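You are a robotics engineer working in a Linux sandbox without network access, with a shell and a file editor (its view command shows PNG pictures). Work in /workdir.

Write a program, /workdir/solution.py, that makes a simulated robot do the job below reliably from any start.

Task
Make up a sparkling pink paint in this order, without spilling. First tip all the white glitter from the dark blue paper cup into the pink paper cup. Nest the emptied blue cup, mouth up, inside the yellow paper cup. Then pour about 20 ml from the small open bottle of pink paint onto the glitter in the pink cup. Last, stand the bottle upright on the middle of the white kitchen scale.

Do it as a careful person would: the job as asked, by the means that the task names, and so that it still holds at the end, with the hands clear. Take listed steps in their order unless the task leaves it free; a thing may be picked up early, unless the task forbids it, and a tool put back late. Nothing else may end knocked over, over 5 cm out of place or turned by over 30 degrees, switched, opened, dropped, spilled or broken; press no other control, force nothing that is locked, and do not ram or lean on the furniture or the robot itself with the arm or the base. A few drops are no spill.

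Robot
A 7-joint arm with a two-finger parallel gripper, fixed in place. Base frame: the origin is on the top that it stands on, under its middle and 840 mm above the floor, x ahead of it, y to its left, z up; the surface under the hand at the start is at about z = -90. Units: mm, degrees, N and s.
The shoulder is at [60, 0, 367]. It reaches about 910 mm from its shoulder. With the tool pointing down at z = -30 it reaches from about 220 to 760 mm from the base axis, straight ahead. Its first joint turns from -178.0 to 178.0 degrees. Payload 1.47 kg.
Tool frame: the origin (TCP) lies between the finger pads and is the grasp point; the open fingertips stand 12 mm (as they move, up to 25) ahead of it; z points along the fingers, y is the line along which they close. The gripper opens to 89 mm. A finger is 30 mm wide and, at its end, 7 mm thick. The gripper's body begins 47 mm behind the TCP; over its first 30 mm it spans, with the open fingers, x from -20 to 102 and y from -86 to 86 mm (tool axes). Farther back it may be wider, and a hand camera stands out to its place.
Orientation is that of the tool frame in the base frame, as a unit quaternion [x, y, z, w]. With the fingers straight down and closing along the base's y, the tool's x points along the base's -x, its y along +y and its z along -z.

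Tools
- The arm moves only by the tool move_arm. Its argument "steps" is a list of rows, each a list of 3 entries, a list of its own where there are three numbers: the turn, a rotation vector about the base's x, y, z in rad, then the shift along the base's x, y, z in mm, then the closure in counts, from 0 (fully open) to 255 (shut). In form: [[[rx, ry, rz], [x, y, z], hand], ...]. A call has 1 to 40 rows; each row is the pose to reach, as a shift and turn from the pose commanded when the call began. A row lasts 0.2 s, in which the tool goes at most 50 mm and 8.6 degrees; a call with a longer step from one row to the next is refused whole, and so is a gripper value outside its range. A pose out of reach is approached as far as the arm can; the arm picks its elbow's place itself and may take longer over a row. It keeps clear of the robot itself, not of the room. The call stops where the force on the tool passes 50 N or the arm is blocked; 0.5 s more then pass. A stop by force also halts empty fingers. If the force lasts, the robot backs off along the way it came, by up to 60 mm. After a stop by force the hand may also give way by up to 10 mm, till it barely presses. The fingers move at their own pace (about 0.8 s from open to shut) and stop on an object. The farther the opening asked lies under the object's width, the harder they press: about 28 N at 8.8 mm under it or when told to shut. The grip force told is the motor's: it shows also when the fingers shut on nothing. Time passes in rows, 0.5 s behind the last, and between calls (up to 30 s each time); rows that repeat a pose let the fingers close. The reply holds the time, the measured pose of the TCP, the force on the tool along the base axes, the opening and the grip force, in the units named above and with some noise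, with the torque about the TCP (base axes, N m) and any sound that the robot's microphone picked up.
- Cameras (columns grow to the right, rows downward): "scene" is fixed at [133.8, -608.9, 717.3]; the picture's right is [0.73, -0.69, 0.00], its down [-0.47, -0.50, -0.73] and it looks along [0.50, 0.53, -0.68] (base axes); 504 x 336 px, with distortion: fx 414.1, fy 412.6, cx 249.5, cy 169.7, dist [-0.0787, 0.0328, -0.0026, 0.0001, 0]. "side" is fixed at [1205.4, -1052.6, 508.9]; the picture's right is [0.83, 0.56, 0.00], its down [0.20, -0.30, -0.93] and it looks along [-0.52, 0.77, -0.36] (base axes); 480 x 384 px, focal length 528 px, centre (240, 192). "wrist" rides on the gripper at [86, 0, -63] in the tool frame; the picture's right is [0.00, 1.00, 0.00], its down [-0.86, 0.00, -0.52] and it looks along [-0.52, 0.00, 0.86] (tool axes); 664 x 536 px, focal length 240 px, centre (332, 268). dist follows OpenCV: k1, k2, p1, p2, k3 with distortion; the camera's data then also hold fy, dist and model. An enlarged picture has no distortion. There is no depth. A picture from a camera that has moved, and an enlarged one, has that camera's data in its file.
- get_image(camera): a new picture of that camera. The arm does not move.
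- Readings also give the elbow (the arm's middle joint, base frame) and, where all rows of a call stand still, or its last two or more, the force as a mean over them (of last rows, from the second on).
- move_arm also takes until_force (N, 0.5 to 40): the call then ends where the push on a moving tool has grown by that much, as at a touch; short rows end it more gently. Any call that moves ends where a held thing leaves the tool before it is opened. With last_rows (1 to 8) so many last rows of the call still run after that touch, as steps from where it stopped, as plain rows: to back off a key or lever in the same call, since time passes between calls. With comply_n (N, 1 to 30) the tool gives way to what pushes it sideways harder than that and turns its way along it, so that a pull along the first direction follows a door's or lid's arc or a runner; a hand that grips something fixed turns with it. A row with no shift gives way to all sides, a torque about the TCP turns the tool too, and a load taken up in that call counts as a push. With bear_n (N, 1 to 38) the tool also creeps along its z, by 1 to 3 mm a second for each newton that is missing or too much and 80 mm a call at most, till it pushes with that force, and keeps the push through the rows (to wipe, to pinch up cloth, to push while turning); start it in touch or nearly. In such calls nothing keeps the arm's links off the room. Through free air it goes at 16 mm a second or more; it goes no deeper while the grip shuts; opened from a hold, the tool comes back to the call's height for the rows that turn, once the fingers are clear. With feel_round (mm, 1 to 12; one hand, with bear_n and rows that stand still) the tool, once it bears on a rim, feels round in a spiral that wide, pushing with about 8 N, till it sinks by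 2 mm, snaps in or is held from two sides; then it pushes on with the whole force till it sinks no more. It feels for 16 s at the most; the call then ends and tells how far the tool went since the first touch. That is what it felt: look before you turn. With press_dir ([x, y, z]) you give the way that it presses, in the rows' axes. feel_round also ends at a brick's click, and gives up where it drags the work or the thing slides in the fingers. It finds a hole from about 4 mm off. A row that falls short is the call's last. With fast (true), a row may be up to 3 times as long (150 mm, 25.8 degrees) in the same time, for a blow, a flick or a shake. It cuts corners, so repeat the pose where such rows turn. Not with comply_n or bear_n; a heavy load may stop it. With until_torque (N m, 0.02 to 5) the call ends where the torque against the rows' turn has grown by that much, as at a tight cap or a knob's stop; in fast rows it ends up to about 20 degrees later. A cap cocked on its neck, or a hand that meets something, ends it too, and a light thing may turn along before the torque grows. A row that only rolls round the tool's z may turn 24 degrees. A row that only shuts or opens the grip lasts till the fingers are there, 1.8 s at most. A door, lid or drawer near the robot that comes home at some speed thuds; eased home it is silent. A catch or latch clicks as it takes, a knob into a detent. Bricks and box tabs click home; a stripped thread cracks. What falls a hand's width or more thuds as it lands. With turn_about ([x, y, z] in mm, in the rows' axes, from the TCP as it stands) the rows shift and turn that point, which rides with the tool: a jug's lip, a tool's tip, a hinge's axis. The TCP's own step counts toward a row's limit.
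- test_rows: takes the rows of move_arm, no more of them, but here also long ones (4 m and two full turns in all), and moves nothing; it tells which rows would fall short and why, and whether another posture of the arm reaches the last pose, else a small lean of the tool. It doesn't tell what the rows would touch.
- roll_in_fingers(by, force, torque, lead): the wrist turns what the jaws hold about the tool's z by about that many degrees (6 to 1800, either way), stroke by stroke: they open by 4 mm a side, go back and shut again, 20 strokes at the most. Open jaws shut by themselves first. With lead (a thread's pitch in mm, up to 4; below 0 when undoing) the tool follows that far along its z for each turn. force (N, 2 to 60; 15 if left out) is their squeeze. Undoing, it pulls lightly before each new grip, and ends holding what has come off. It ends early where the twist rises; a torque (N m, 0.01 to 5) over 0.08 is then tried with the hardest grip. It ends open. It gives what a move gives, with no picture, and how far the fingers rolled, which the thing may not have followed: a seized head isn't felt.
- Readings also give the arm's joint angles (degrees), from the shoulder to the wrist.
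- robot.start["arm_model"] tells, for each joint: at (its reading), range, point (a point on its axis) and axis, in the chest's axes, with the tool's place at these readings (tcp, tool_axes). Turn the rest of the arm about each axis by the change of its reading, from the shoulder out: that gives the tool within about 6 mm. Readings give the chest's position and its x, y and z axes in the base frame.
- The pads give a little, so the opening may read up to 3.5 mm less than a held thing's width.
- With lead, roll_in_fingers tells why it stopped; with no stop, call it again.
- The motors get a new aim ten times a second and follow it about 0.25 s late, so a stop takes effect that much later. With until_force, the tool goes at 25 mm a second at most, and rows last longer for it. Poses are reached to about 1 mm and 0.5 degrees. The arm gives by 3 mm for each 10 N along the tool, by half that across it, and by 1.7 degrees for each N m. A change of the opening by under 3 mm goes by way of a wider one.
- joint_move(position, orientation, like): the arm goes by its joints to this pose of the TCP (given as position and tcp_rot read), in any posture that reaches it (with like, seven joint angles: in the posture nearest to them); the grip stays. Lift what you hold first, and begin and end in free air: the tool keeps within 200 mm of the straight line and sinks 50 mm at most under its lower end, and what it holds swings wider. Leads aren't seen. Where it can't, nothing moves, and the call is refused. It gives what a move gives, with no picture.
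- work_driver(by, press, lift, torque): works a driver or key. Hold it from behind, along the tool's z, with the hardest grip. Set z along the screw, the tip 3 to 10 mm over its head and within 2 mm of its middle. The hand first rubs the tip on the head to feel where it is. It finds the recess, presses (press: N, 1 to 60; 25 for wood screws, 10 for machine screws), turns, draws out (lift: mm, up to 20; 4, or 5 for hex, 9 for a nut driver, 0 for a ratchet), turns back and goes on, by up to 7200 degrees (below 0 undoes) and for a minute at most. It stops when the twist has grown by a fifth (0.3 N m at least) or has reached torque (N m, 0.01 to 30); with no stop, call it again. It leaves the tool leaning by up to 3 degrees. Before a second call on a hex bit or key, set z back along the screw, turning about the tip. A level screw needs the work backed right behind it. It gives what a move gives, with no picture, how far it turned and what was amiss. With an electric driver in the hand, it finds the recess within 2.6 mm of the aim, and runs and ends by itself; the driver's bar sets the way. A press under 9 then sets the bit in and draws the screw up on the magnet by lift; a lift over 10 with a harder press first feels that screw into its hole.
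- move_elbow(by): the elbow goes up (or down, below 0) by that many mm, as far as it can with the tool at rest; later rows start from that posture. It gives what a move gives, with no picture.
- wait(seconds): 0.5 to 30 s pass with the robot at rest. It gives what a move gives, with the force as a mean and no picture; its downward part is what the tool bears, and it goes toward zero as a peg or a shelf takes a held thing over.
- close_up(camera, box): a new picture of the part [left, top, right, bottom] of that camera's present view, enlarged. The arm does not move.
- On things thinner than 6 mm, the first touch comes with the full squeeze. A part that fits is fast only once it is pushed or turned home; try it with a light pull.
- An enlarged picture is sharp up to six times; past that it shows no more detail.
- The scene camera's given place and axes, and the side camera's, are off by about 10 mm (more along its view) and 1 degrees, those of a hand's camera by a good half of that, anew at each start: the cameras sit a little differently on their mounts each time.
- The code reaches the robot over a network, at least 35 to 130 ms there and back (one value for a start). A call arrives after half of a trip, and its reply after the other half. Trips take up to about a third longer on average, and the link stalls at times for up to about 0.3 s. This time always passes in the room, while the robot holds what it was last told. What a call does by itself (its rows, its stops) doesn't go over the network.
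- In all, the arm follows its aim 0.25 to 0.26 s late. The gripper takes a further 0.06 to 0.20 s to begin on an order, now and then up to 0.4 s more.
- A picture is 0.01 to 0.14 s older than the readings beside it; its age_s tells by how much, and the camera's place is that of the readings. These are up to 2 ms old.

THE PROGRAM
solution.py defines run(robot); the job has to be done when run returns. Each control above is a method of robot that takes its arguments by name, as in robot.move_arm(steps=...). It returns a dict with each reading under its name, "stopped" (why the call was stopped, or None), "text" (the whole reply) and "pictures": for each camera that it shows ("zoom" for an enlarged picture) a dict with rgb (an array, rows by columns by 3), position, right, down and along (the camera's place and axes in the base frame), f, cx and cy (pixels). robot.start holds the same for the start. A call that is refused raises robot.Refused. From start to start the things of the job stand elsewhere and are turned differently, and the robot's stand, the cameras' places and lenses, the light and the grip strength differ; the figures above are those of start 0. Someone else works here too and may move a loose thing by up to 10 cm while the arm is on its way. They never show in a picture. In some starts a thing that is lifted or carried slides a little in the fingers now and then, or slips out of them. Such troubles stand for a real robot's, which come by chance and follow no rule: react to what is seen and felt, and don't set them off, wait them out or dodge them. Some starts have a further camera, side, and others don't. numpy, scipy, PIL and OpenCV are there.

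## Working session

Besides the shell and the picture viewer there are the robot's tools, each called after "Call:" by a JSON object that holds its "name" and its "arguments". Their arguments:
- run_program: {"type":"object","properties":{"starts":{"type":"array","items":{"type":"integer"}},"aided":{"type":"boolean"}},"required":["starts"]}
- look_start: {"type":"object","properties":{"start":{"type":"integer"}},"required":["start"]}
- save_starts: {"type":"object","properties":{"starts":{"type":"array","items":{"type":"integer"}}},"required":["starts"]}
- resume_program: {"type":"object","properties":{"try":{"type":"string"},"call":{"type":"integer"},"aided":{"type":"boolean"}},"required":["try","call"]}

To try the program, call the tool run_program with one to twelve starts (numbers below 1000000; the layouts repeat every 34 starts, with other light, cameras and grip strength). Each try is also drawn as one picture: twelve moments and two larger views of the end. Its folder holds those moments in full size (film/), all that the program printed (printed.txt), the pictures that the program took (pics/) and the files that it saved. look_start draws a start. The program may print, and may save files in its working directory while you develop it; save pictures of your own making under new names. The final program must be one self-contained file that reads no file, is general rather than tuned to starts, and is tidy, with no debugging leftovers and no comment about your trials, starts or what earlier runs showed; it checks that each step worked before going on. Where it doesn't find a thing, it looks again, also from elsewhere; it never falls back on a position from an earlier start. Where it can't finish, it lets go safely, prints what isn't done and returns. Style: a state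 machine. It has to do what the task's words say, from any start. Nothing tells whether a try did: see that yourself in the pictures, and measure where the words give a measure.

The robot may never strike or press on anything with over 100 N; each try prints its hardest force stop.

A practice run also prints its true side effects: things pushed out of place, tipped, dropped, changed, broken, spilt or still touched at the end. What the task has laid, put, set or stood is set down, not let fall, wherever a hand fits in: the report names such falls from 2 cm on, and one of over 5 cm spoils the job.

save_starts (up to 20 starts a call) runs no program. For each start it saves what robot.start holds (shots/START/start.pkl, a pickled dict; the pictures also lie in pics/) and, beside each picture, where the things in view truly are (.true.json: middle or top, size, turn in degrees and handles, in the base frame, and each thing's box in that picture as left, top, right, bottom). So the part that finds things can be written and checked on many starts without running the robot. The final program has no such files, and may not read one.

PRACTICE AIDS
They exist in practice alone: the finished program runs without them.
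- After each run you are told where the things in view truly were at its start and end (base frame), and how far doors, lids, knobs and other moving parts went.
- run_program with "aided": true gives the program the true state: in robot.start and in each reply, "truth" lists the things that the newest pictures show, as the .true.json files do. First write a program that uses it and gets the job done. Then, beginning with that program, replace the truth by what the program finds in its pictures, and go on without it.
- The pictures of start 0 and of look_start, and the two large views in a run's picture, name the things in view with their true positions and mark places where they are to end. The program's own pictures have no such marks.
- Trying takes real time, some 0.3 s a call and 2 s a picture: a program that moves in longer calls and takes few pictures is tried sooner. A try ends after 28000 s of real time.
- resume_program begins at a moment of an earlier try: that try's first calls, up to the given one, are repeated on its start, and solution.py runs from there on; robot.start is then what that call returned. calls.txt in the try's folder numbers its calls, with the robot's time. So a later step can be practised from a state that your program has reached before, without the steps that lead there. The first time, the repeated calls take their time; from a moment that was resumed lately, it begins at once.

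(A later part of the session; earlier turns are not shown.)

Call:
{"name": "run_program", "arguments": {"starts": [1,6], "aided": true}}

```text
start 1: the program ran to its end; ended at 792 s after 578 calls; force stops 0; side effects: none; picture: runs/021_start1/film.png
truly, at the start (base frame, mm): paper cup middle [222.0, -492.0, -54.0], turned 34.0 degrees; paper cup middle [441.0, -531.0, -54.0], turned 73.0 degrees; paper cup middle [581.0, -358.0, -54.0], turned -58.0 degrees; paint bottle middle [61.0, -417.0, -46.0], turned -71.0 degrees; kitchen scale pan top [301.0, -276.0, -72.0], turned -45.0 degrees; sponge middle [134.0, -120.0, 16.0]
truly, at the end (base frame, mm): paper cup middle [223.0, -500.0, -54.0], turned 30.0 degrees; paper cup middle [445.0, -537.0, -54.0], turned 69.0 degrees; paper cup middle [583.0, -364.0, -54.0], turned -66.0 degrees; paint bottle middle [61.0, -417.0, -46.0], turned -71.0 degrees; kitchen scale pan top [301.0, -276.0, -72.0], turned -45.0 degrees; lamp plug middle [684.0, -206.0, 70.0], turned -45.0 degrees; lamp cord middle [699.0, -309.0, -65.0]; kitchen scale middle [289.0, -288.0, -81.0], turned -45.0 degrees; paper plate middle [724.0, -518.0, -82.0], turned -45.0 degrees; kitchen scale tare button middle [267.0, -388.0, -71.0], slid to -0.0 (shut 0.0, open 2.0); fabric blossom middle [586.0, -611.0, -84.0], turned 5.0 degrees; lamp button middle [837.0, -464.0, -56.0], slid to -0.0 (shut 0.0, open 3.0); fabric blossom middle [541.0, -656.0, -84.0], turned -45.0 degrees; paper plate middle [586.0, -656.0, -82.0], turned -45.0 degrees; fabric blossom middle [633.0, -656.0, -84.0], turned 30.0 degrees; fabric blossom middle [587.0, -702.0, -84.0], turned -20.0 degrees
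truly, parts that move: kitchen scale tare button slides from 0 (shut) to 2 (open) mm: -0 at the start, -0 to -0 on the way, -0 at the end; lamp button slides from 0 (shut) to 3 (open) mm: -0 at the start, -0 to -0 on the way, -0 at the end

start 6: the program ran to its end; ended at 745 s after 575 calls; force stops 0; side effects: none; picture: runs/021_start6/film.png
truly, at the start (base frame, mm): paper cup middle [723.0, -168.0, -54.0], turned -56.0 degrees; paper cup middle [626.0, -12.0, -54.0], turned 163.0 degrees; paper cup middle [620.0, 110.0, -54.0], turned -134.0 degrees; paint bottle middle [609.0, -305.0, -46.0], turned 27.0 degrees; kitchen scale pan top [408.0, 28.0, -72.0], turned 0.0 degrees
truly, at the end (base frame, mm): paper cup middle [727.0, -167.0, -54.0], turned -48.0 degrees; paper cup middle [627.0, -13.0, -54.0], turned 168.0 degrees; paper cup middle [620.0, 111.0, -54.0], turned -135.0 degrees; paint bottle middle [609.0, -305.0, -46.0], turned 27.0 degrees; kitchen scale pan top [408.0, 28.0, -72.0], turned 0.0 degrees; lamp plug middle [630.0, 338.0, 70.0], turned 0.0 degrees; kitchen scale middle [408.0, 10.0, -81.0], turned 0.0 degrees; kitchen scale tare button middle [463.0, -76.0, -71.0], slid to -0.0 (shut 0.0, open 2.0); lamp cord middle [713.0, 275.0, -65.0]; fabric blossom middle [847.0, -18.0, -84.0], turned 50.0 degrees; paper plate middle [878.0, 145.0, -82.0], turned 0.0 degrees; fabric blossom middle [846.0, -81.0, -84.0], turned 0.0 degrees; paper plate middle [878.0, -50.0, -82.0], turned 0.0 degrees; fabric blossom middle [911.0, -17.0, -84.0], turned 75.0 degrees; lamp button middle [920.0, 263.0, -56.0], slid to -0.0 (shut 0.0, open 3.0); sponge middle [180.0, 10.0, 16.0]
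truly, parts that move: kitchen scale tare button slides from 0 (shut) to 2 (open) mm: -0 at the start, -0 to -0 on the way, -0 at the end; lamp button slides from 0 (shut) to 3 (open) mm: -0 at the start, -0 to -0 on the way, -0 at the end
```

```bash
cd /workdir && cat runs/021_start*/log.txt
```

```text
0 2.5 . STOP(59.7/2.7).......... 53.8/1.4 | .... 53.8 -45.0
0 1.6 ............ 54.4/1.8 | .... 54.4 -44.0
0 2.8 (62.6/1.8) STOP........... 54.4/1.1 | .... 54.4 -44.0
0 2.2 . STOP........... 54.1/1.1 | .... 54.1 -45.0
0 2.6 . STOP(67.0/0.1).......... 54.1/1.9 | .... 54.1 -44.0
0 1.4 (52.2/2.5)(52.2/2.7)(52.2/2.6)(52.2/2.5)(52.2/2.1)(52.2/3.1)(52.2/2.5)(52.2/2.5)(52.2/1.8)(52.2/2.2)(52.2/1.9)(52.2/2.9) 52.2/2.9 | (52.2/2.7)(52.2/2.8)(52.2/3.0)(52.2/2.2) 52.2 -46.0
0 1.2 (53.3/3.5)(52.2/2.1)(52.2/2.1)(52.2/2.0)(52.2/1.8)(52.2/1.9)(52.2/2.5)(52.2/2.2)(52.2/2.2)(52.2/2.5)(52.2/2.5)(52.2/2.0) 52.2/2.0 | (52.2/2.0)(52.2/2.5)(52.2/1.5)(52.2/2.0) 52.2 -44.0
0 1.4 (52.5/2.6)(52.5/1.5)(52.5/2.1)(52.5/2.2)(52.5/2.5)(52.5/2.2)(52.5/2.4)(52.5/2.2)(52.5/2.2)(52.5/2.1)(52.5/2.2)(52.5/2.0) 52.5/2.0 | (52.5/2.4)(52.5/2.1)(52.5/2.4)(52.5/2.4) 52.5 -45.0
0 2.2 . STOP........... 54.1/1.8 | .... 54.1 -45.0
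0 1.4 (52.0/2.6)(52.0/2.3)(52.0/2.7)(52.0/2.6)(52.0/2.3)(52.0/2.7)(52.0/2.0)(52.0/2.4)(52.0/2.0)(52.0/2.6)(52.0/2.8)(52.0/2.5) 52.0/2.5 | (52.0/2.4)(52.0/2.3)(52.0/2.7)(52.0/2.0) 52.0 -44.0
1 1.2 (53.2/5.7)(52.7/3.1)(52.7/3.1)(52.7/2.9)(52.7/2.7)(52.7/3.0)(52.7/2.5)(52.7/2.7)(52.7/2.8)(52.7/2.7)(52.7/3.4)(52.7/3.2) 52.7/3.2 | (52.7/2.9)(52.7/3.0)(52.7/2.6)(52.7/2.9) 52.7 -46.0
1 1.4 (52.7/4.6)(52.3/2.6)(52.3/3.2)(52.3/3.2)(52.3/3.5)(52.3/2.8)(52.3/3.1)(52.3/3.3)(52.3/3.2)(52.3/3.2)(52.3/3.0)(52.3/3.1) 52.3/3.1 | (52.2/2.8)(52.5/2.5)(52.1/2.5)(52.1/2.5) 52.1 -44.0
1 1.4 (52.5/4.6)(52.0/2.7)(52.0/4.1)(52.0/2.9)(52.0/3.1)(52.0/3.1)(52.0/3.2)(52.0/2.6)(52.0/3.1)(52.0/3.0)(52.0/3.2)(52.0/2.7) 52.0/2.7 | (52.0/2.7)(52.0/2.7)(52.0/2.4)(52.0/2.8) 52.0 -45.0
1 1.6 (50.8/15.0)........... 55.0/1.1 | . STOP 55.0 -54.0
1 2.2 (56.5/6.2) STOP(66.1/0.0).......... 53.6/2.4 | .... 53.6 -44.0
1 2.3 . STOP(57.1/8.6)(52.7/2.8)(52.7/2.2)(52.7/2.5)(52.7/2.4)(52.7/2.0)(52.7/2.9)(52.7/2.1)(52.7/2.1)(52.7/3.0)(52.7/2.3) 52.7/2.3 | (52.7/2.3)(52.7/2.7)(52.7/2.1)(52.7/1.7) 52.7 -44.0
1 2.1 (56.5/0.0) STOP........... 54.3/2.0 | .... 53.9 -45.0
1 1.4 (52.3/3.0)(52.0/2.9)(52.0/2.7)(52.0/3.0)(52.0/2.4)(52.0/3.3)(52.0/2.9)(52.0/2.9)(52.0/2.8)(52.0/2.9)(52.0/3.1)(52.0/2.7) 52.0/2.7 | (52.0/2.7)(52.0/2.6)(52.0/2.5)(52.0/2.8) 52.0 -45.0
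1 1.4 (52.2/4.6)(52.0/3.4)(52.0/3.4)(52.0/3.3)(52.0/3.1)(52.0/3.5)(52.0/4.0)(52.0/3.4)(52.0/2.9)(52.0/3.2)(52.0/3.1)(52.0/3.3) 52.0/3.3 | (52.0/3.3)(52.0/2.5)(52.0/2.8)(52.0/2.8) 52.0 -45.0
1 2.2 (55.8/4.2) STOP(67.6/0.1)(49.0/13.0)......... 53.7/2.2 | .... 53.7 -45.0
2 2.5 (55.6/4.9) STOP(49.5/0.7)(54.1/6.4)(55.2/4.4)........ 54.0/1.7 | .... 54.0 -45.0
2 1.5 (49.7/12.4)(50.5/14.2)(54.1/5.4)(55.1/8.3)(55.2/7.1)(52.8/2.1)(52.8/2.1)(52.8/2.1)(52.8/1.9)(52.8/2.2)(52.8/2.3)(52.8/1.7) 52.8/1.7 | (52.8/1.9)(52.8/2.2)(52.8/2.0)(52.8/1.4) 52.8 -45.0
2 1.4 ............ 54.3/1.2 | .... 54.3 -44.0
2 2.2 (56.0/5.2) STOP........... 53.9/1.5 | .... 53.9 -44.0
2 1.4 (52.5/3.5)(51.7/2.6)(52.3/2.5)(52.3/2.5)(52.3/2.9)(52.0/2.6)(52.0/2.7)(52.0/2.8)(52.0/2.8)(52.0/2.6)(52.0/2.2)(52.0/2.2) 52.0/2.2 | (52.0/2.4)(52.0/2.2)(52.0/2.2)(52.0/2.3) 52.0 -45.0
2 1.4 (52.6/4.2)(52.2/2.4)(52.2/2.2)(52.2/2.3)(52.2/3.0)(52.2/3.0)(52.2/2.4)(52.2/2.2)(52.2/2.9)(52.2/2.3)(52.2/2.1)(52.2/2.6) 52.2/2.6 | (52.2/2.4)(52.2/2.2)(52.2/2.3)(52.2/2.4) 52.2 -44.0
2 1.4 (52.4/15.3)(52.8/12.1).(68.8/0.0).......(53.2/0.9) 53.2/0.9 | (53.2/2.1)(53.2/2.2)(53.2/1.7)(53.2/1.7) 53.2 -45.0
2 1.2 (53.7/5.0)(52.3/2.4)(52.3/1.8)(52.3/2.1)(52.3/2.2)(52.3/2.4)(52.3/2.2)(52.3/2.1)(52.3/2.0)(52.3/2.5)(52.3/2.2)(52.3/1.8) 52.3/1.8 | (52.3/1.8)(52.3/1.8)(52.3/1.9)(52.3/2.0) 52.3 -45.0
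2 2.4 . STOP........... 54.0/0.9 | .... 54.0 -44.0
2 1.6 (50.9/14.5)........... 54.3/1.4 | . STOP 54.3 -54.0
0 1.2 ............ 54.5/1.9 | .... 54.5 -44.0
0 1.2 .(52.8/18.2)(56.4/7.9)......... 54.4/1.6 | .... 54.4 -45.0
0 1.1 ............ 54.4/1.9 | .... 54.4 -45.0
0 1.6 ............ 54.6/1.7 | .... 54.6 -44.0
0 1.3 ............ 54.3/2.3 | .... 54.3 -44.0
0 1.3 .(57.0/7.6).......... 54.2/1.8 | .... 54.2 -46.0
0 1.3 ............ 54.2/1.3 | .... 54.2 -45.0
0 1.4 ............ 54.1/2.2 | .... 54.1 -44.0
0 1.2 ............ 54.4/1.5 | .... 54.4 -45.0
0 1.3 ............ 54.4/1.6 | . STOP 54.4 -54.0
1 1.2 .(52.6/1.1)(52.8/2.7)(52.8/2.0)(52.8/2.4)(52.8/2.2)(52.8/2.6)(52.8/2.7)(52.8/2.8)(52.8/2.5)(52.8/2.7)(52.8/2.4) 52.8/2.4 | (52.8/2.5)(52.8/2.3)(52.8/3.0)(52.8/2.4) 52.8 -45.0
1 1.2 ............ 54.4/1.8 | .... 54.4 -45.0
1 2.4 . STOP........... 54.3/1.4 | .... 54.3 -44.0
1 1.2 ............ 54.5/1.6 | . STOP 54.5 -54.0
1 1.2 ............ 54.5/1.2 | .... 54.5 -43.0
1 1.2 ............ 54.4/1.5 | .... 54.4 -44.0
1 1.6 (54.7/7.1)........... 54.4/1.9 | .... 54.4 -45.0
1 1.4 ............ 54.4/1.7 | . STOP 54.4 -53.0
1 2.3 (67.9/0.1) STOP........... 54.0/1.5 | .... 54.0 -45.0
1 1.2 ............ 54.0/2.2 | .... 54.0 -44.0
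2 1.4 .(56.5/6.4).......... 54.8/1.5 | .... 54.8 -45.0
2 1.5 (54.7/4.2)........... 54.5/1.5 | .... 54.5 -44.0
2 2.2 ............ 54.3/1.0 | .... 54.3 -44.0
2 1.4 .(67.7/1.7).......... 54.5/2.6 | .... 54.5 -45.0
2 1.2 ............ 54.3/1.0 | .... 54.3 -43.0
2 1.5 ............ 54.2/1.2 | .... 54.2 -44.0
2 1.3 .(62.0/2.3)(51.7/17.9).(68.4/0.3)....... 54.4/1.5 | .... 54.4 -43.0
2 1.3 ............ 54.2/1.1 | .... 54.2 -45.0
2 1.6 (54.3/8.8)(57.6/10.5).......... 54.4/1.1 | .... 54.4 -43.0
2 1.2 .(66.9/1.9).......... 54.0/1.6 | .... 54.0 -45.0
```

```bash
cd /workdir; ls; wc -l src/*.py; cat src/00_head.py src/10_vision.py
```

```text
lib
pics
runs
shots
solution.py
src
start0
tools
view
  154 src/00_head.py
  351 src/10_vision.py
   77 src/15_room.py
  160 src/20_arm.py
  118 src/30_routes.py
  220 src/40_job.py
 1080 total
"""Sparkling pink paint: tip the glitter, nest the cups, pour the paint, stand the bottle on the scale.

The hand camera finds the things and is calibrated on the cups' rims. Each motion is chosen by
simulating the arm along many candidate paths. A state machine runs the steps and checks each one.
Units are mm, degrees, N and s; angles of joints and rotation vectors are in radians.
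"""
import itertools
from dataclasses import astuple, dataclass
from enum import Enum, auto

import cv2
import numpy as np
from scipy import ndimage
from scipy.optimize import least_squares
from scipy.spatial.transform import Rotation

UP = np.array([0.0, 0.0, 1.0])
TABLE_Z = -90.0            # first guess; the camera refines it
SHOULDER = np.array([60.0, 0.0, 367.0])
WORK_RANGE = 950.0         # things farther from the shoulder's axis are not part of the job
SEARCH_RANGE = 550.0       # how far round the camera a picture is searched
MOVE_RANGE = 140.0         # how far from its last place a thing is looked for

CUP_HEIGHT = 71.0
CUP_RADIUS = 32.3
RIM_HEIGHT = 70.5          # centre line of the white rolled rim
RIM_RADIUS = 31.1
FLOOR_HEIGHT = 5.0         # a cup's inner floor
FLOOR_RADIUS = 21.5
WALL_SLOPE = 0.11          # growth of the inner radius with height
NESTED_RISE = 23.5         # how far a nested cup stands above the outer one

BOTTLE_HEIGHT = 88.0
BOTTLE_RADIUS = 17.0
NECK_RADIUS = 10.5
BOTTLE_PROFILE = ([0.0, 65.0, 75.0, 88.0], [17.0, 17.0, 10.5, 10.5])   # heights, radii
BOTTLE_LABEL = ((5.0, 17.0), (28.0, 53.0))                             # heights of its white bands

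SCALE_SIZE = (170.0, 220.0)
SCALE_HEIGHT = 18.0
PAN_OFFSET = 18.0          # from the scale's middle to its pan's, away from the display

WALL_GAP = 28.0            # free room beyond the table's edge on the wall's side
STAND_GAP = 45.0           # free room between the table and the robot's stand
STAND_TOP = 35.0           # the stand with what lies on it
ROBOT_BASE = ((200.0, 100.0), (70.0, 450.0))   # radius and height of the base plate and the column

MAX_ROWS = 40
OPEN = 0
CAMERA = np.array([86.0, 0.0, -63.0])          # in the tool frame
SIGHT_LINES = (([-0.25, 0.0, 0.97], 0.0), ([-0.3, 0.5, 0.95], 0.7), ([-0.3, -0.5, 0.95], 0.7))   # with dislikes
APPROACH = 70.0            # the last look at a thing is from this far back
LIFT = 120.0               # a vessel is carried this high
LOOK_DISTANCE = 200.0
NEST_RELEASE = 34.0        # the held cup is let go this far above the outer one, just before the fingers touch
PITCHES = (30.0, 36.0, 42.0, 48.0, 55.0)
OVERVIEWS = ((0, 0, 70, 480, 300), (-12, 20, 55, 470, 200), (5, -30, 70, 470, 200),   # swing, turn, pitch, reach, z
             (0, 0, 85, 560, 380), (-25, 0, 60, 450, 300), (8, 15, 60, 450, 300), (0, 0, 45, 560, 150))

CUPS = ("blue", "pink", "yellow")
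THINGS = CUPS + ("bottle", "scale")


# ----------------------------------------------------------------------------- geometry

def unit(v):
    v = np.asarray(v, float)
    return v / np.linalg.norm(v, axis=-1, keepdims=True)


def rotation(vector):
    return Rotation.from_rotvec(vector).as_matrix()


def rotation_vector(matrix):
    return Rotation.from_matrix(matrix).as_rotvec()


def level(azimuth):
    """The horizontal unit vector(s) of an azimuth."""
    a = np.radians(azimuth)
    return np.stack([np.cos(a), np.sin(a), np.zeros_like(a)], -1)


def azimuth_of(v):
    return np.degrees(np.arctan2(v[..., 1], v[..., 0]))


def bearing(xy):
    """The azimuth of a place as seen from the shoulder."""
    return float(azimuth_of(np.asarray(xy)[:2] - SHOULDER[:2]))


def at_height(xy, z):
    xy = np.asarray(xy, float)[..., :2]
    return np.concatenate([xy, np.full(xy.shape[:-1] + (1,), float(z))], -1)


def angle_between(a, b):
    return float(np.degrees(np.arccos(np.clip(unit(a) @ unit(b), -1, 1))))


def tool_axes(heading, pitch):
    """The tool's axes with the fingers pointing `pitch` under the horizontal, the camera on top."""
    ahead, p = level(heading), np.radians(pitch)
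    z = ahead * np.cos(p) - UP * np.sin(p)
    x = ahead * np.sin(p) + UP * np.cos(p)
    return np.column_stack([x, np.cross(z, x), z])


def pose(position, axes=np.eye(3)):
    """The 4x4 matrices of positions and axes."""
    position, axes = np.asarray(position, float), np.asarray(axes, float)
    matrix = np.zeros(np.broadcast_shapes(position.shape[:-1], axes.shape[:-2]) + (4, 4))
    matrix[..., :3, :3], matrix[..., :3, 3], matrix[..., 3, 3] = axes, position, 1.0
    return matrix


def placed(frame, points):
    """Points given in a frame (or in each of many), in the axes that the frame is given in."""
    return np.asarray(points, float) @ np.swapaxes(frame[..., :3, :3], -1, -2) + frame[..., None, :3, 3]


def shifted(frame, by):
    return pose(frame[..., :3, 3] + by, frame[..., :3, :3])


def yawed(degrees):
    return rotation(np.radians(degrees)[..., None] * UP)


def standing(foot, heading):
    """The pose of an upright vessel: its origin is the middle of its foot, and z is its axis."""
    return pose(foot, yawed(np.float64(heading)))


def between(start, end, step, turn):
    """Poses after `start` up to `end`, at most `step` and `turn` apart, on an arc round the shoulder."""
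    a, b = start[..., :3, 3] - SHOULDER, end[..., :3, 3] - SHOULDER
    swing = (azimuth_of(b) - azimuth_of(a) + 180.0) % 360.0 - 180.0
    b = np.einsum("...ij,...j->...i", yawed(-swing), b)
    twist = rotation_vector(end[..., :3, :3] @ np.swapaxes(start[..., :3, :3], -1, -2))
    outer = np.maximum(np.linalg.norm(a[..., :2], axis=-1), np.linalg.norm(b[..., :2], axis=-1))
    length = np.hypot(np.linalg.norm(b - a, axis=-1), np.radians(swing) * outer)
    count = int(np.ceil(max(length.max() / step, np.degrees(np.linalg.norm(twist, axis=-1)).max() / turn, 1)))
    return [pose(SHOULDER + np.einsum("...ij,...j->...i", yawed(swing * t), a + (b - a) * t),
                 rotation(twist * t) @ start[..., :3, :3]) for t in np.arange(1, count + 1) / count]


def along_route(start, route, step, turn):
    """The poses from `start` through a list of waypoints."""
    return [point for a, b in zip([start, *route], route) for point in between(a, b, step, turn)]


# ----------------------------------------------------------------------------- pictures

class View:
    """A picture with its camera. `mount` corrects the told place and turn, in the camera's axes."""

    def __init__(self, picture, mount=np.zeros(6)):
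        self.rgb = np.asarray(picture["rgb"], np.float32)
        self.told_place = np.array(picture["position"], float)
        u, _, vt = np.linalg.svd(np.column_stack([picture[k] for k in ("right", "down", "along")]))
        self.told_axes = u @ vt
        self.focal = np.array([picture["f"], picture.get("fy", picture["f"])], float)
        self.centre = np.array([picture["cx"], picture["cy"]], float) - 0.5
        self.dist = picture.get("dist")
        self.set_mount(mount)
        red, green, blue = np.moveaxis(self.rgb, -1, 0)
        total = red + green + blue + 20.0
        self.whiteness = np.log(self.rgb.min(-1) + 25.0)
        self.warmth = (red - blue) / total
        self.pinkness = (red + blue - 2 * green) / total

    def set_mount(self, mount):
        self.place = self.told_place + self.told_axes @ mount[:3]
        self.axes = self.told_axes @ rotation(mount[3:6])

    def project(self, points):
        """Pixels of points; far outside the picture for those that the camera cannot see."""
        local = (np.asarray(points, float) - self.place) @ self.axes
        xy = local[..., :2] / np.maximum(local[..., 2:], 1e-3)
        if self.dist is not None:
            k1, k2, p1, p2, k3 = self.dist[:5]
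            x, y = np.moveaxis(np.clip(xy, -1.3, 1.3), -1, 0)
            r2 = x * x + y * y
            gain = 1 + r2 * (k1 + r2 * (k2 + r2 * k3))
            xy = np.stack([x * gain + 2 * p1 * x * y + p2 * (r2 + 2 * x * x),
                           y * gain + 2 * p2 * x * y + p1 * (r2 + 2 * y * y)], -1)
        return np.clip(xy * self.focal + self.centre, -1e4, 1e4)

    def cast(self, pixels, z):
        """Where the rays through undistorted pixels meet the height z."""
        xy = (pixels - self.centre) / self.focal
        rays = np.concatenate([xy, np.ones_like(xy[..., :1])], -1) @ self.axes.T
        return self.place + rays * ((z - self.place[2]) / rays[..., 2:])

    def sample(self, channel, points):
        """A channel's values at points; NaN outside the picture."""
        pixels = self.project(points)
        return ndimage.map_coordinates(channel, [pixels[..., 1], pixels[..., 0]], order=1, cval=np.nan)

    def colour(self, points):
        return np.stack([self.sample(self.rgb[..., k], points) for k in range(3)], -1)

    def pixel_size(self, point):
        """The mm that a pixel covers at a point."""
        return max(float((point - self.place) @ self.axes[:, 2]), 1.0) / self.focal[0]


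def grid(centre, half, step, z):
    """A square of points at height z, indexed [x, y]."""
    offsets = np.arange(-round(half / step), round(half / step) + 1) * step
    return at_height(np.stack(np.meshgrid(offsets, offsets, indexing="ij"), -1) + np.asarray(centre)[:2], z)


def in_work_range(points):
    return np.linalg.norm(points[..., :2] - SHOULDER[:2], axis=-1) < WORK_RANGE


def peaks(score, threshold, spacing, limit=12):
    """Indices of the highest local maxima."""
    found = np.argwhere((score == ndimage.maximum_filter(score, spacing)) & (score > threshold))
    return sorted(map(tuple, found), key=lambda index: -score[index])[:limit]


def best_along(response, offsets):
    """For each row of responses: the offset of its maximum, interpolated, and its strength."""
    response = np.nan_to_num(response, nan=-9.0)
    k = response[:, 1:-1].argmax(1) + 1
    before, top, after = (response[np.arange(len(k)), k + d] for d in (-1, 0, 1))
    shift = np.clip((after - before) / np.maximum(2 * (2 * top - before - after), 1e-9), -1, 1)
    strength = np.where((top >= before) & (top >= after) & (np.minimum(before, after) > -9), top, 0.0)
    return offsets[k] + shift * (offsets[1] - offsets[0]), strength


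def trace_line(view, points, normals, reach, width):
    """Offsets along the normals to a thin white line near each point, and its contrast there."""
    step = width / 8
    offsets = np.arange(-round(reach / step) - 8, round(reach / step) + 9) * step
    values = view.sample(view.whiteness, points[:, None] + offsets[:, None] * normals[:, None])
    values = ndimage.gaussian_filter1d(values, 2.0, axis=1, truncate=2.0)
    before, middle, after = values[:, :-16], values[:, 8:-8], values[:, 16:]
    offset, _ = best_along(middle - (before + after) / 2, offsets[8:-8])
    k = np.abs(offsets[8:-8] - offset[:, None]).argmin(1)
    return offset, np.nan_to_num((middle - np.maximum(before, after))[np.arange(len(k)), k])


def trace_edge(view, channel, points, normals, reach, width):
    """Offsets along the normals to where a channel falls most steeply, and by how much it falls."""
    step = width / 4
    offsets = np.arange(-round(reach / step) - 4, round(reach / step) + 5) * step
    values = view.sample(channel, points[:, None] + offsets[:, None] * normals[:, None])
    values = ndimage.gaussian_filter1d(values, 2.0, axis=1, truncate=2.0)
    offset, strength = best_along(values[:, 2:-6] - values[:, 6:-2], offsets[4:-4])
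    return offset, 2 * strength


# ----------------------------------------------------------------------------- finding the cups

@dataclass
class Rim:
    """A cup's rim in one view."""
    view: View
    centre: np.ndarray
    radius: float
    pixels: np.ndarray
    pixel_size: float
    share: float


def rim_misfit(points, centre, radius, oval):
    """How far points lie outside a slightly oval rim."""
    offset = points[:, :2] - centre
    angle = 2 * np.arctan2(offset[:, 1], offset[:, 0])
    return np.linalg.norm(offset, axis=1) - radius - oval[0] * np.cos(angle) - oval[1] * np.sin(angle)


def fit_rim(view, guess, z):
    """The white rim near a guess, at height z, or None."""
    outward = level(np.arange(0.0, 360.0, 5.0))
    fit = np.array([guess[0], guess[1], RIM_RADIUS, 0.0, 0.0])
    size = view.pixel_size(at_height(guess, z))
    for reach in (5.0, 3.0):
        points = at_height(fit, z) + fit[2] * outward
        offset, contrast = trace_line(view, points, outward, reach, max(2.4, 2.0 * size))
        points = (points + offset[:, None] * outward)[contrast > 0.05]
        if len(points) < 25:
            return None
        fit = least_squares(lambda v: np.r_[rim_misfit(points, v[:2], v[2], v[3:]), 0.1 * v[3:]], fit,
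                            loss="soft_l1", f_scale=0.3).x
    points = points[np.abs(rim_misfit(points, fit[:2], fit[2], fit[3:])) < max(0.6, 0.4 * size)]
    if len(points) < 36 or abs(fit[2] - RIM_RADIUS) > 3.5:
        return None
    return Rim(view, fit[:2], fit[2], view.project(points), size, len(points) / len(outward))


def cup_colour(rim, z):
    """The name of a cup, by the inner wall that faces the camera."""
    away = azimuth_of(at_height(rim.centre, z) - rim.view.place)
    outward = level(away + np.arange(-70.0, 71.0, 10.0))
    wall = np.concatenate([at_height(rim.centre, z - depth) + (RIM_RADIUS - 1.6 - WALL_SLOPE * depth) * outward
                           for depth in (12.0, 18.0, 24.0, 30.0)])
    colours = rim.view.colour(wall)
    colours = colours[np.isfinite(colours).all(1)]
    if len(colours) < 10:
        return None
    red, green, blue = np.median(colours, 0) + 1.0
    if red < 0.92 * green and blue > 0.75 * green:
        return "blue"
    if red > 1.2 * green and blue > 0.82 * green:
        return "pink"
    if 0.98 * green < red < 1.42 * green and blue < 0.66 * green:
        return "yellow"
    return None


def find_cups(view, centre, half, z):
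    """The cups whose rims lie at height z in a square round `centre`: {name: Rim}."""
    step, pad = 1.5, 26
    points = grid(centre, half + pad * step, step, z)
    image = ndimage.gaussian_filter(view.sample(view.whiteness, points), 0.6, truncate=2.0).astype(np.float32)
    count = len(image) - 2 * pad
    score = np.zeros((count, count), np.float32)
    for direction in level(np.arange(0.0, 360.0, 10.0))[:, :2]:
        corners = [np.round(direction * (RIM_RADIUS + d) / step).astype(int) + pad for d in (-4.5, 0.0, 4.5)]
        inside, line, outside = (image[i:i + count, j:j + count] for i, j in corners)
        score += np.clip(np.nan_to_num(line - np.maximum(inside, outside)), -0.05, 0.15) / (36 * 0.15)
    points = points[pad:-pad, pad:-pad]
    cups = {}
    for index in peaks(score * in_work_range(points), 0.25, 21):
        rim = fit_rim(view, points[index], z)
        name = rim and cup_colour(rim, z)
        if name and (name not in cups or rim.share > cups[name].share):
            cups[name] = rim
    return cups


def calibrate(rims, table_z):
    """The hand camera's mount and the table's height that make the rims agree between views.

    `rims` is a list of (name, Rim). A cup whose views disagree has been moved meanwhile: each of
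    its views then gets a place of its own.
    """
    prior = np.array([7.0, 7.0, 14.0, 0.015, 0.015, 0.015, 1.0])
    keys = [name for name, _ in rims]
    while True:
        names = sorted(set(keys))

        def misfits(v):
            for key, (_, rim) in zip(keys, rims):
                rim.view.set_mount(v)
                cup = v[7:].reshape(-1, 4)[names.index(key)]
                points = rim.view.cast(rim.pixels, table_z + v[6] + RIM_HEIGHT)
                yield rim_misfit(points, cup[:2], RIM_RADIUS, cup[2:]) / rim.pixel_size

        start = np.concatenate([np.zeros(7)] + [[*rims[keys.index(name)][1].centre, 0, 0] for name in names])
        fit = least_squares(lambda v: np.concatenate([*misfits(v), v[:7] / prior]), start, loss="soft_l1",
                            f_scale=0.7, x_scale=np.r_[prior, [5.0] * (4 * len(names))]).x
        errors = [np.sqrt(np.mean(m ** 2)) for m in misfits(fit)]
        shared = [k for k, key in enumerate(keys) if keys.count(key) > 1 and errors[k] > 1.0]
        if not shared:
            return fit[:6], table_z + fit[6]
        moved = keys[max(shared, key=lambda k: errors[k])]
        keys = [f"{key}{k}" if key == moved else key for k, key in enumerate(keys)]


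# ----------------------------------------------------------------------------- finding the rest

def draw_bottle(view, foot, points):
    """The standing bottle's pink parts as the camera sees them, drawn on a level grid."""
    image = np.zeros(points.shape[:2], np.float32)
    step = points[1, 0, 0] - points[0, 0, 0]
    discs = [(height, np.interp(height, *BOTTLE_PROFILE), 1 - 0.85 * any(a < height <= b for a, b in BOTTLE_LABEL))
             for height in np.arange(0.0, BOTTLE_HEIGHT + 1, 2.0)]
    for height, radius, pink in discs + [(BOTTLE_HEIGHT, NECK_RADIUS - 1.5, 0.7)]:
        gain = (view.place[2] - points[0, 0, 2]) / (view.place[2] - foot[2] - height)
        centre = view.place[:2] + (foot[:2] - view.place[:2]) * gain
        cover = np.clip((radius * gain - np.linalg.norm(points[..., :2] - centre, axis=-1)) / step + 0.5, 0, 1)
        image += cover * (pink - image)
    return image


def fit_bottle(view, guess, foot_z):
    """The place of a standing bottle near a guess, and how well it matches."""
    place, match = np.array(guess[:2], float), 0.0
    for step, slack in ((1.5, 10), (0.7, 5)):
        points = grid(place, 42.0 + slack * step, step, foot_z + 70.0)
        image = np.clip(np.nan_to_num(view.sample(view.pinkness, points)), 0.02, 0.32).astype(np.float32)
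        model = draw_bottle(view, at_height(place, foot_z), points[slack:-slack, slack:-slack])
        score = cv2.matchTemplate(image, model, cv2.TM_CCOEFF_NORMED)
        i, j = np.unravel_index(score.argmax(), score.shape)
        place += best_along(np.stack([score[:, j], score[i]]), np.arange(-slack, slack + 1) * step)[0]
        match = float(score.max())
    return place, match


def find_bottle(view, centre, half, foot_z):
    """The place of the upright bottle in a square round `centre`, or None."""
    points = grid(centre, half, 2.0, foot_z + 70.0)
    pink = ndimage.gaussian_filter(np.nan_to_num(view.sample(view.pinkness, points)), 4.0)
    fits = [fit_bottle(view, points[index], foot_z) for index in peaks(pink * in_work_range(points), 0.12, 15, 5)]
    place, match = max(fits, key=lambda fit: fit[1], default=(None, 0.0))
    return place if match > 0.8 else None


def scale_outline(pose, z):
    """Points on the straight parts of the scale's edge, and their outward normals."""
    points, normals = [], []
    for side in range(4):
        normal, along = level(pose[2] + 90.0 * side), level(pose[2] + 90.0 * (side + 1))
        depth, width = SCALE_SIZE[side % 2] / 2, SCALE_SIZE[1 - side % 2] / 2 - 20
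        points.append(at_height(pose, z) + depth * normal + np.linspace(-width, width, 16)[:, None] * along)
        normals.append(np.tile(normal, (16, 1)))
    return np.concatenate(points), np.concatenate(normals)


def fit_scale(view, pose, z):
    """The scale's (x, y, turn) near a guess, its display toward its own -y; or None."""
    pose = np.array(pose, float)
    for reach in (14.0, 5.0):
        points, normals = scale_outline(pose, z)
        width = max(2.5, 2.0 * view.pixel_size(at_height(pose, z)))
        offset, fall = trace_edge(view, view.whiteness, points, normals, reach, width)
        seen, found = fall > 0.2, points + offset[:, None] * normals

        def misfit(v):
            model, outward = scale_outline(v, z)
            return np.sum((found - model) * outward, 1)

        if seen.sum() < 28:
            return None
        pose = least_squares(lambda v: misfit(v)[seen], pose, loss="cauchy", f_scale=2.0).x
    sides = (seen & (np.abs(misfit(pose)) < 4.0)).reshape(4, 16).sum(1)
    if np.sort(sides)[1] < 5 or sides.sum() < 32:
        return None
    patch = np.stack(np.meshgrid(np.arange(-22.0, 23.0, 3.0), np.arange(77.0, 96.0, 2.0)), -1).reshape(-1, 2)
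    green = []
    for end in (-1, 1):
        points = at_height(pose, z) + patch @ np.array([level(pose[2]), end * level(pose[2] + 90.0)])
        green.append(np.median(np.nan_to_num(-view.sample(view.pinkness, points))))
    if abs(green[0] - green[1]) < 0.02:
        return None
    return pose + [0.0, 0.0, 180.0 * (green[1] > green[0])]


def find_scale(view, centre, half, z):
    """The scale's (x, y, turn) in a square round `centre`, or None."""
    step = 5.0
    points = grid(centre, half + 140.0, step, z)
    white = (view.sample(view.warmth, points) < 0.1) & (view.sample(view.whiteness, points) > np.log(85.0))
    image = np.where(np.isnan(view.sample(view.warmth, points)), 0.35, white).astype(np.float32)
    offsets = grid([0.0, 0.0], 160.0, step, 0.0)
    turns, scores = np.arange(0.0, 180.0, 7.5), []
    for turn in turns:
        beyond = np.maximum(np.abs(offsets @ level(turn)) - SCALE_SIZE[0] / 2,
                            np.abs(offsets @ level(turn + 90.0)) - SCALE_SIZE[1] / 2)
        inside, around = beyond < 0, (beyond >= 0) & (beyond < 20)
        scores.append(cv2.filter2D(image, -1, (inside / inside.sum() - around / around.sum()).astype(np.float32)))
    score = np.max(scores, 0) * in_work_range(points)
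    for index in peaks(score, 0.45, 15, 4):
        pose = fit_scale(view, [*points[index][:2], turns[np.argmax(scores, 0)[index]]], z)
        if pose is not None:
            return pose
    return None


@dataclass
class Table:
    """The table's axes and edges: the robot stands before `near`, and a wall runs along `left`."""
    heading: float
    near: float
    left: float
    right: float


def find_table(view, things, z):
    """The edges of the wooden table on which the things stand, or None."""
    centre = np.mean(things, 0)
    points = grid(centre, 750.0, 4.0, z)
    warmth = view.sample(view.warmth, points)
    wood = np.nanmedian(np.sort(np.nan_to_num(warmth[125:250, 125:250]), axis=None)[-4000:])
    mask = ndimage.gaussian_filter(np.clip((warmth / wood - 0.55) / 0.3, 0, 1), 1.0, truncate=2.0)
    slope = np.nan_to_num(np.stack(np.gradient(mask), -1))
    strong = np.linalg.norm(slope, axis=-1) > 0.04
    places, outward = points[strong][:, :2], -slope[strong]
    bins = np.arange(100.0, 800.0, 4.0)

    def edge(heading, sign):
        """The strongest straight edge toward `heading`: beyond the things (1) or before them (-1)."""
        normal = level(heading)[:2]
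        facing = sign * outward @ normal
        votes = np.histogram(places @ normal, bins, weights=facing * (np.abs(unit(outward) @ normal) > 0.9))[0]
        votes = ndimage.gaussian_filter1d(votes, 1.0) * (sign * bins[1:] > np.max(sign * things[:, :2] @ normal))
        return votes.max(), bins[votes.argmax()] + 2.0

    edges = {heading: (edge(heading, -1), edge(heading + 90.0, 1), edge(heading - 90.0, 1))
             for heading in bearing(centre) + np.arange(-60.0, 75.0, 1.0)}
    heading = max(edges, key=lambda h: sum(votes for votes, _ in edges[h]))
    near, left, right = edges[heading]
    if min(near[0], left[0], right[0]) < 4.0:
        return None
    return Table(heading, near[1], left[1], -right[1])
```

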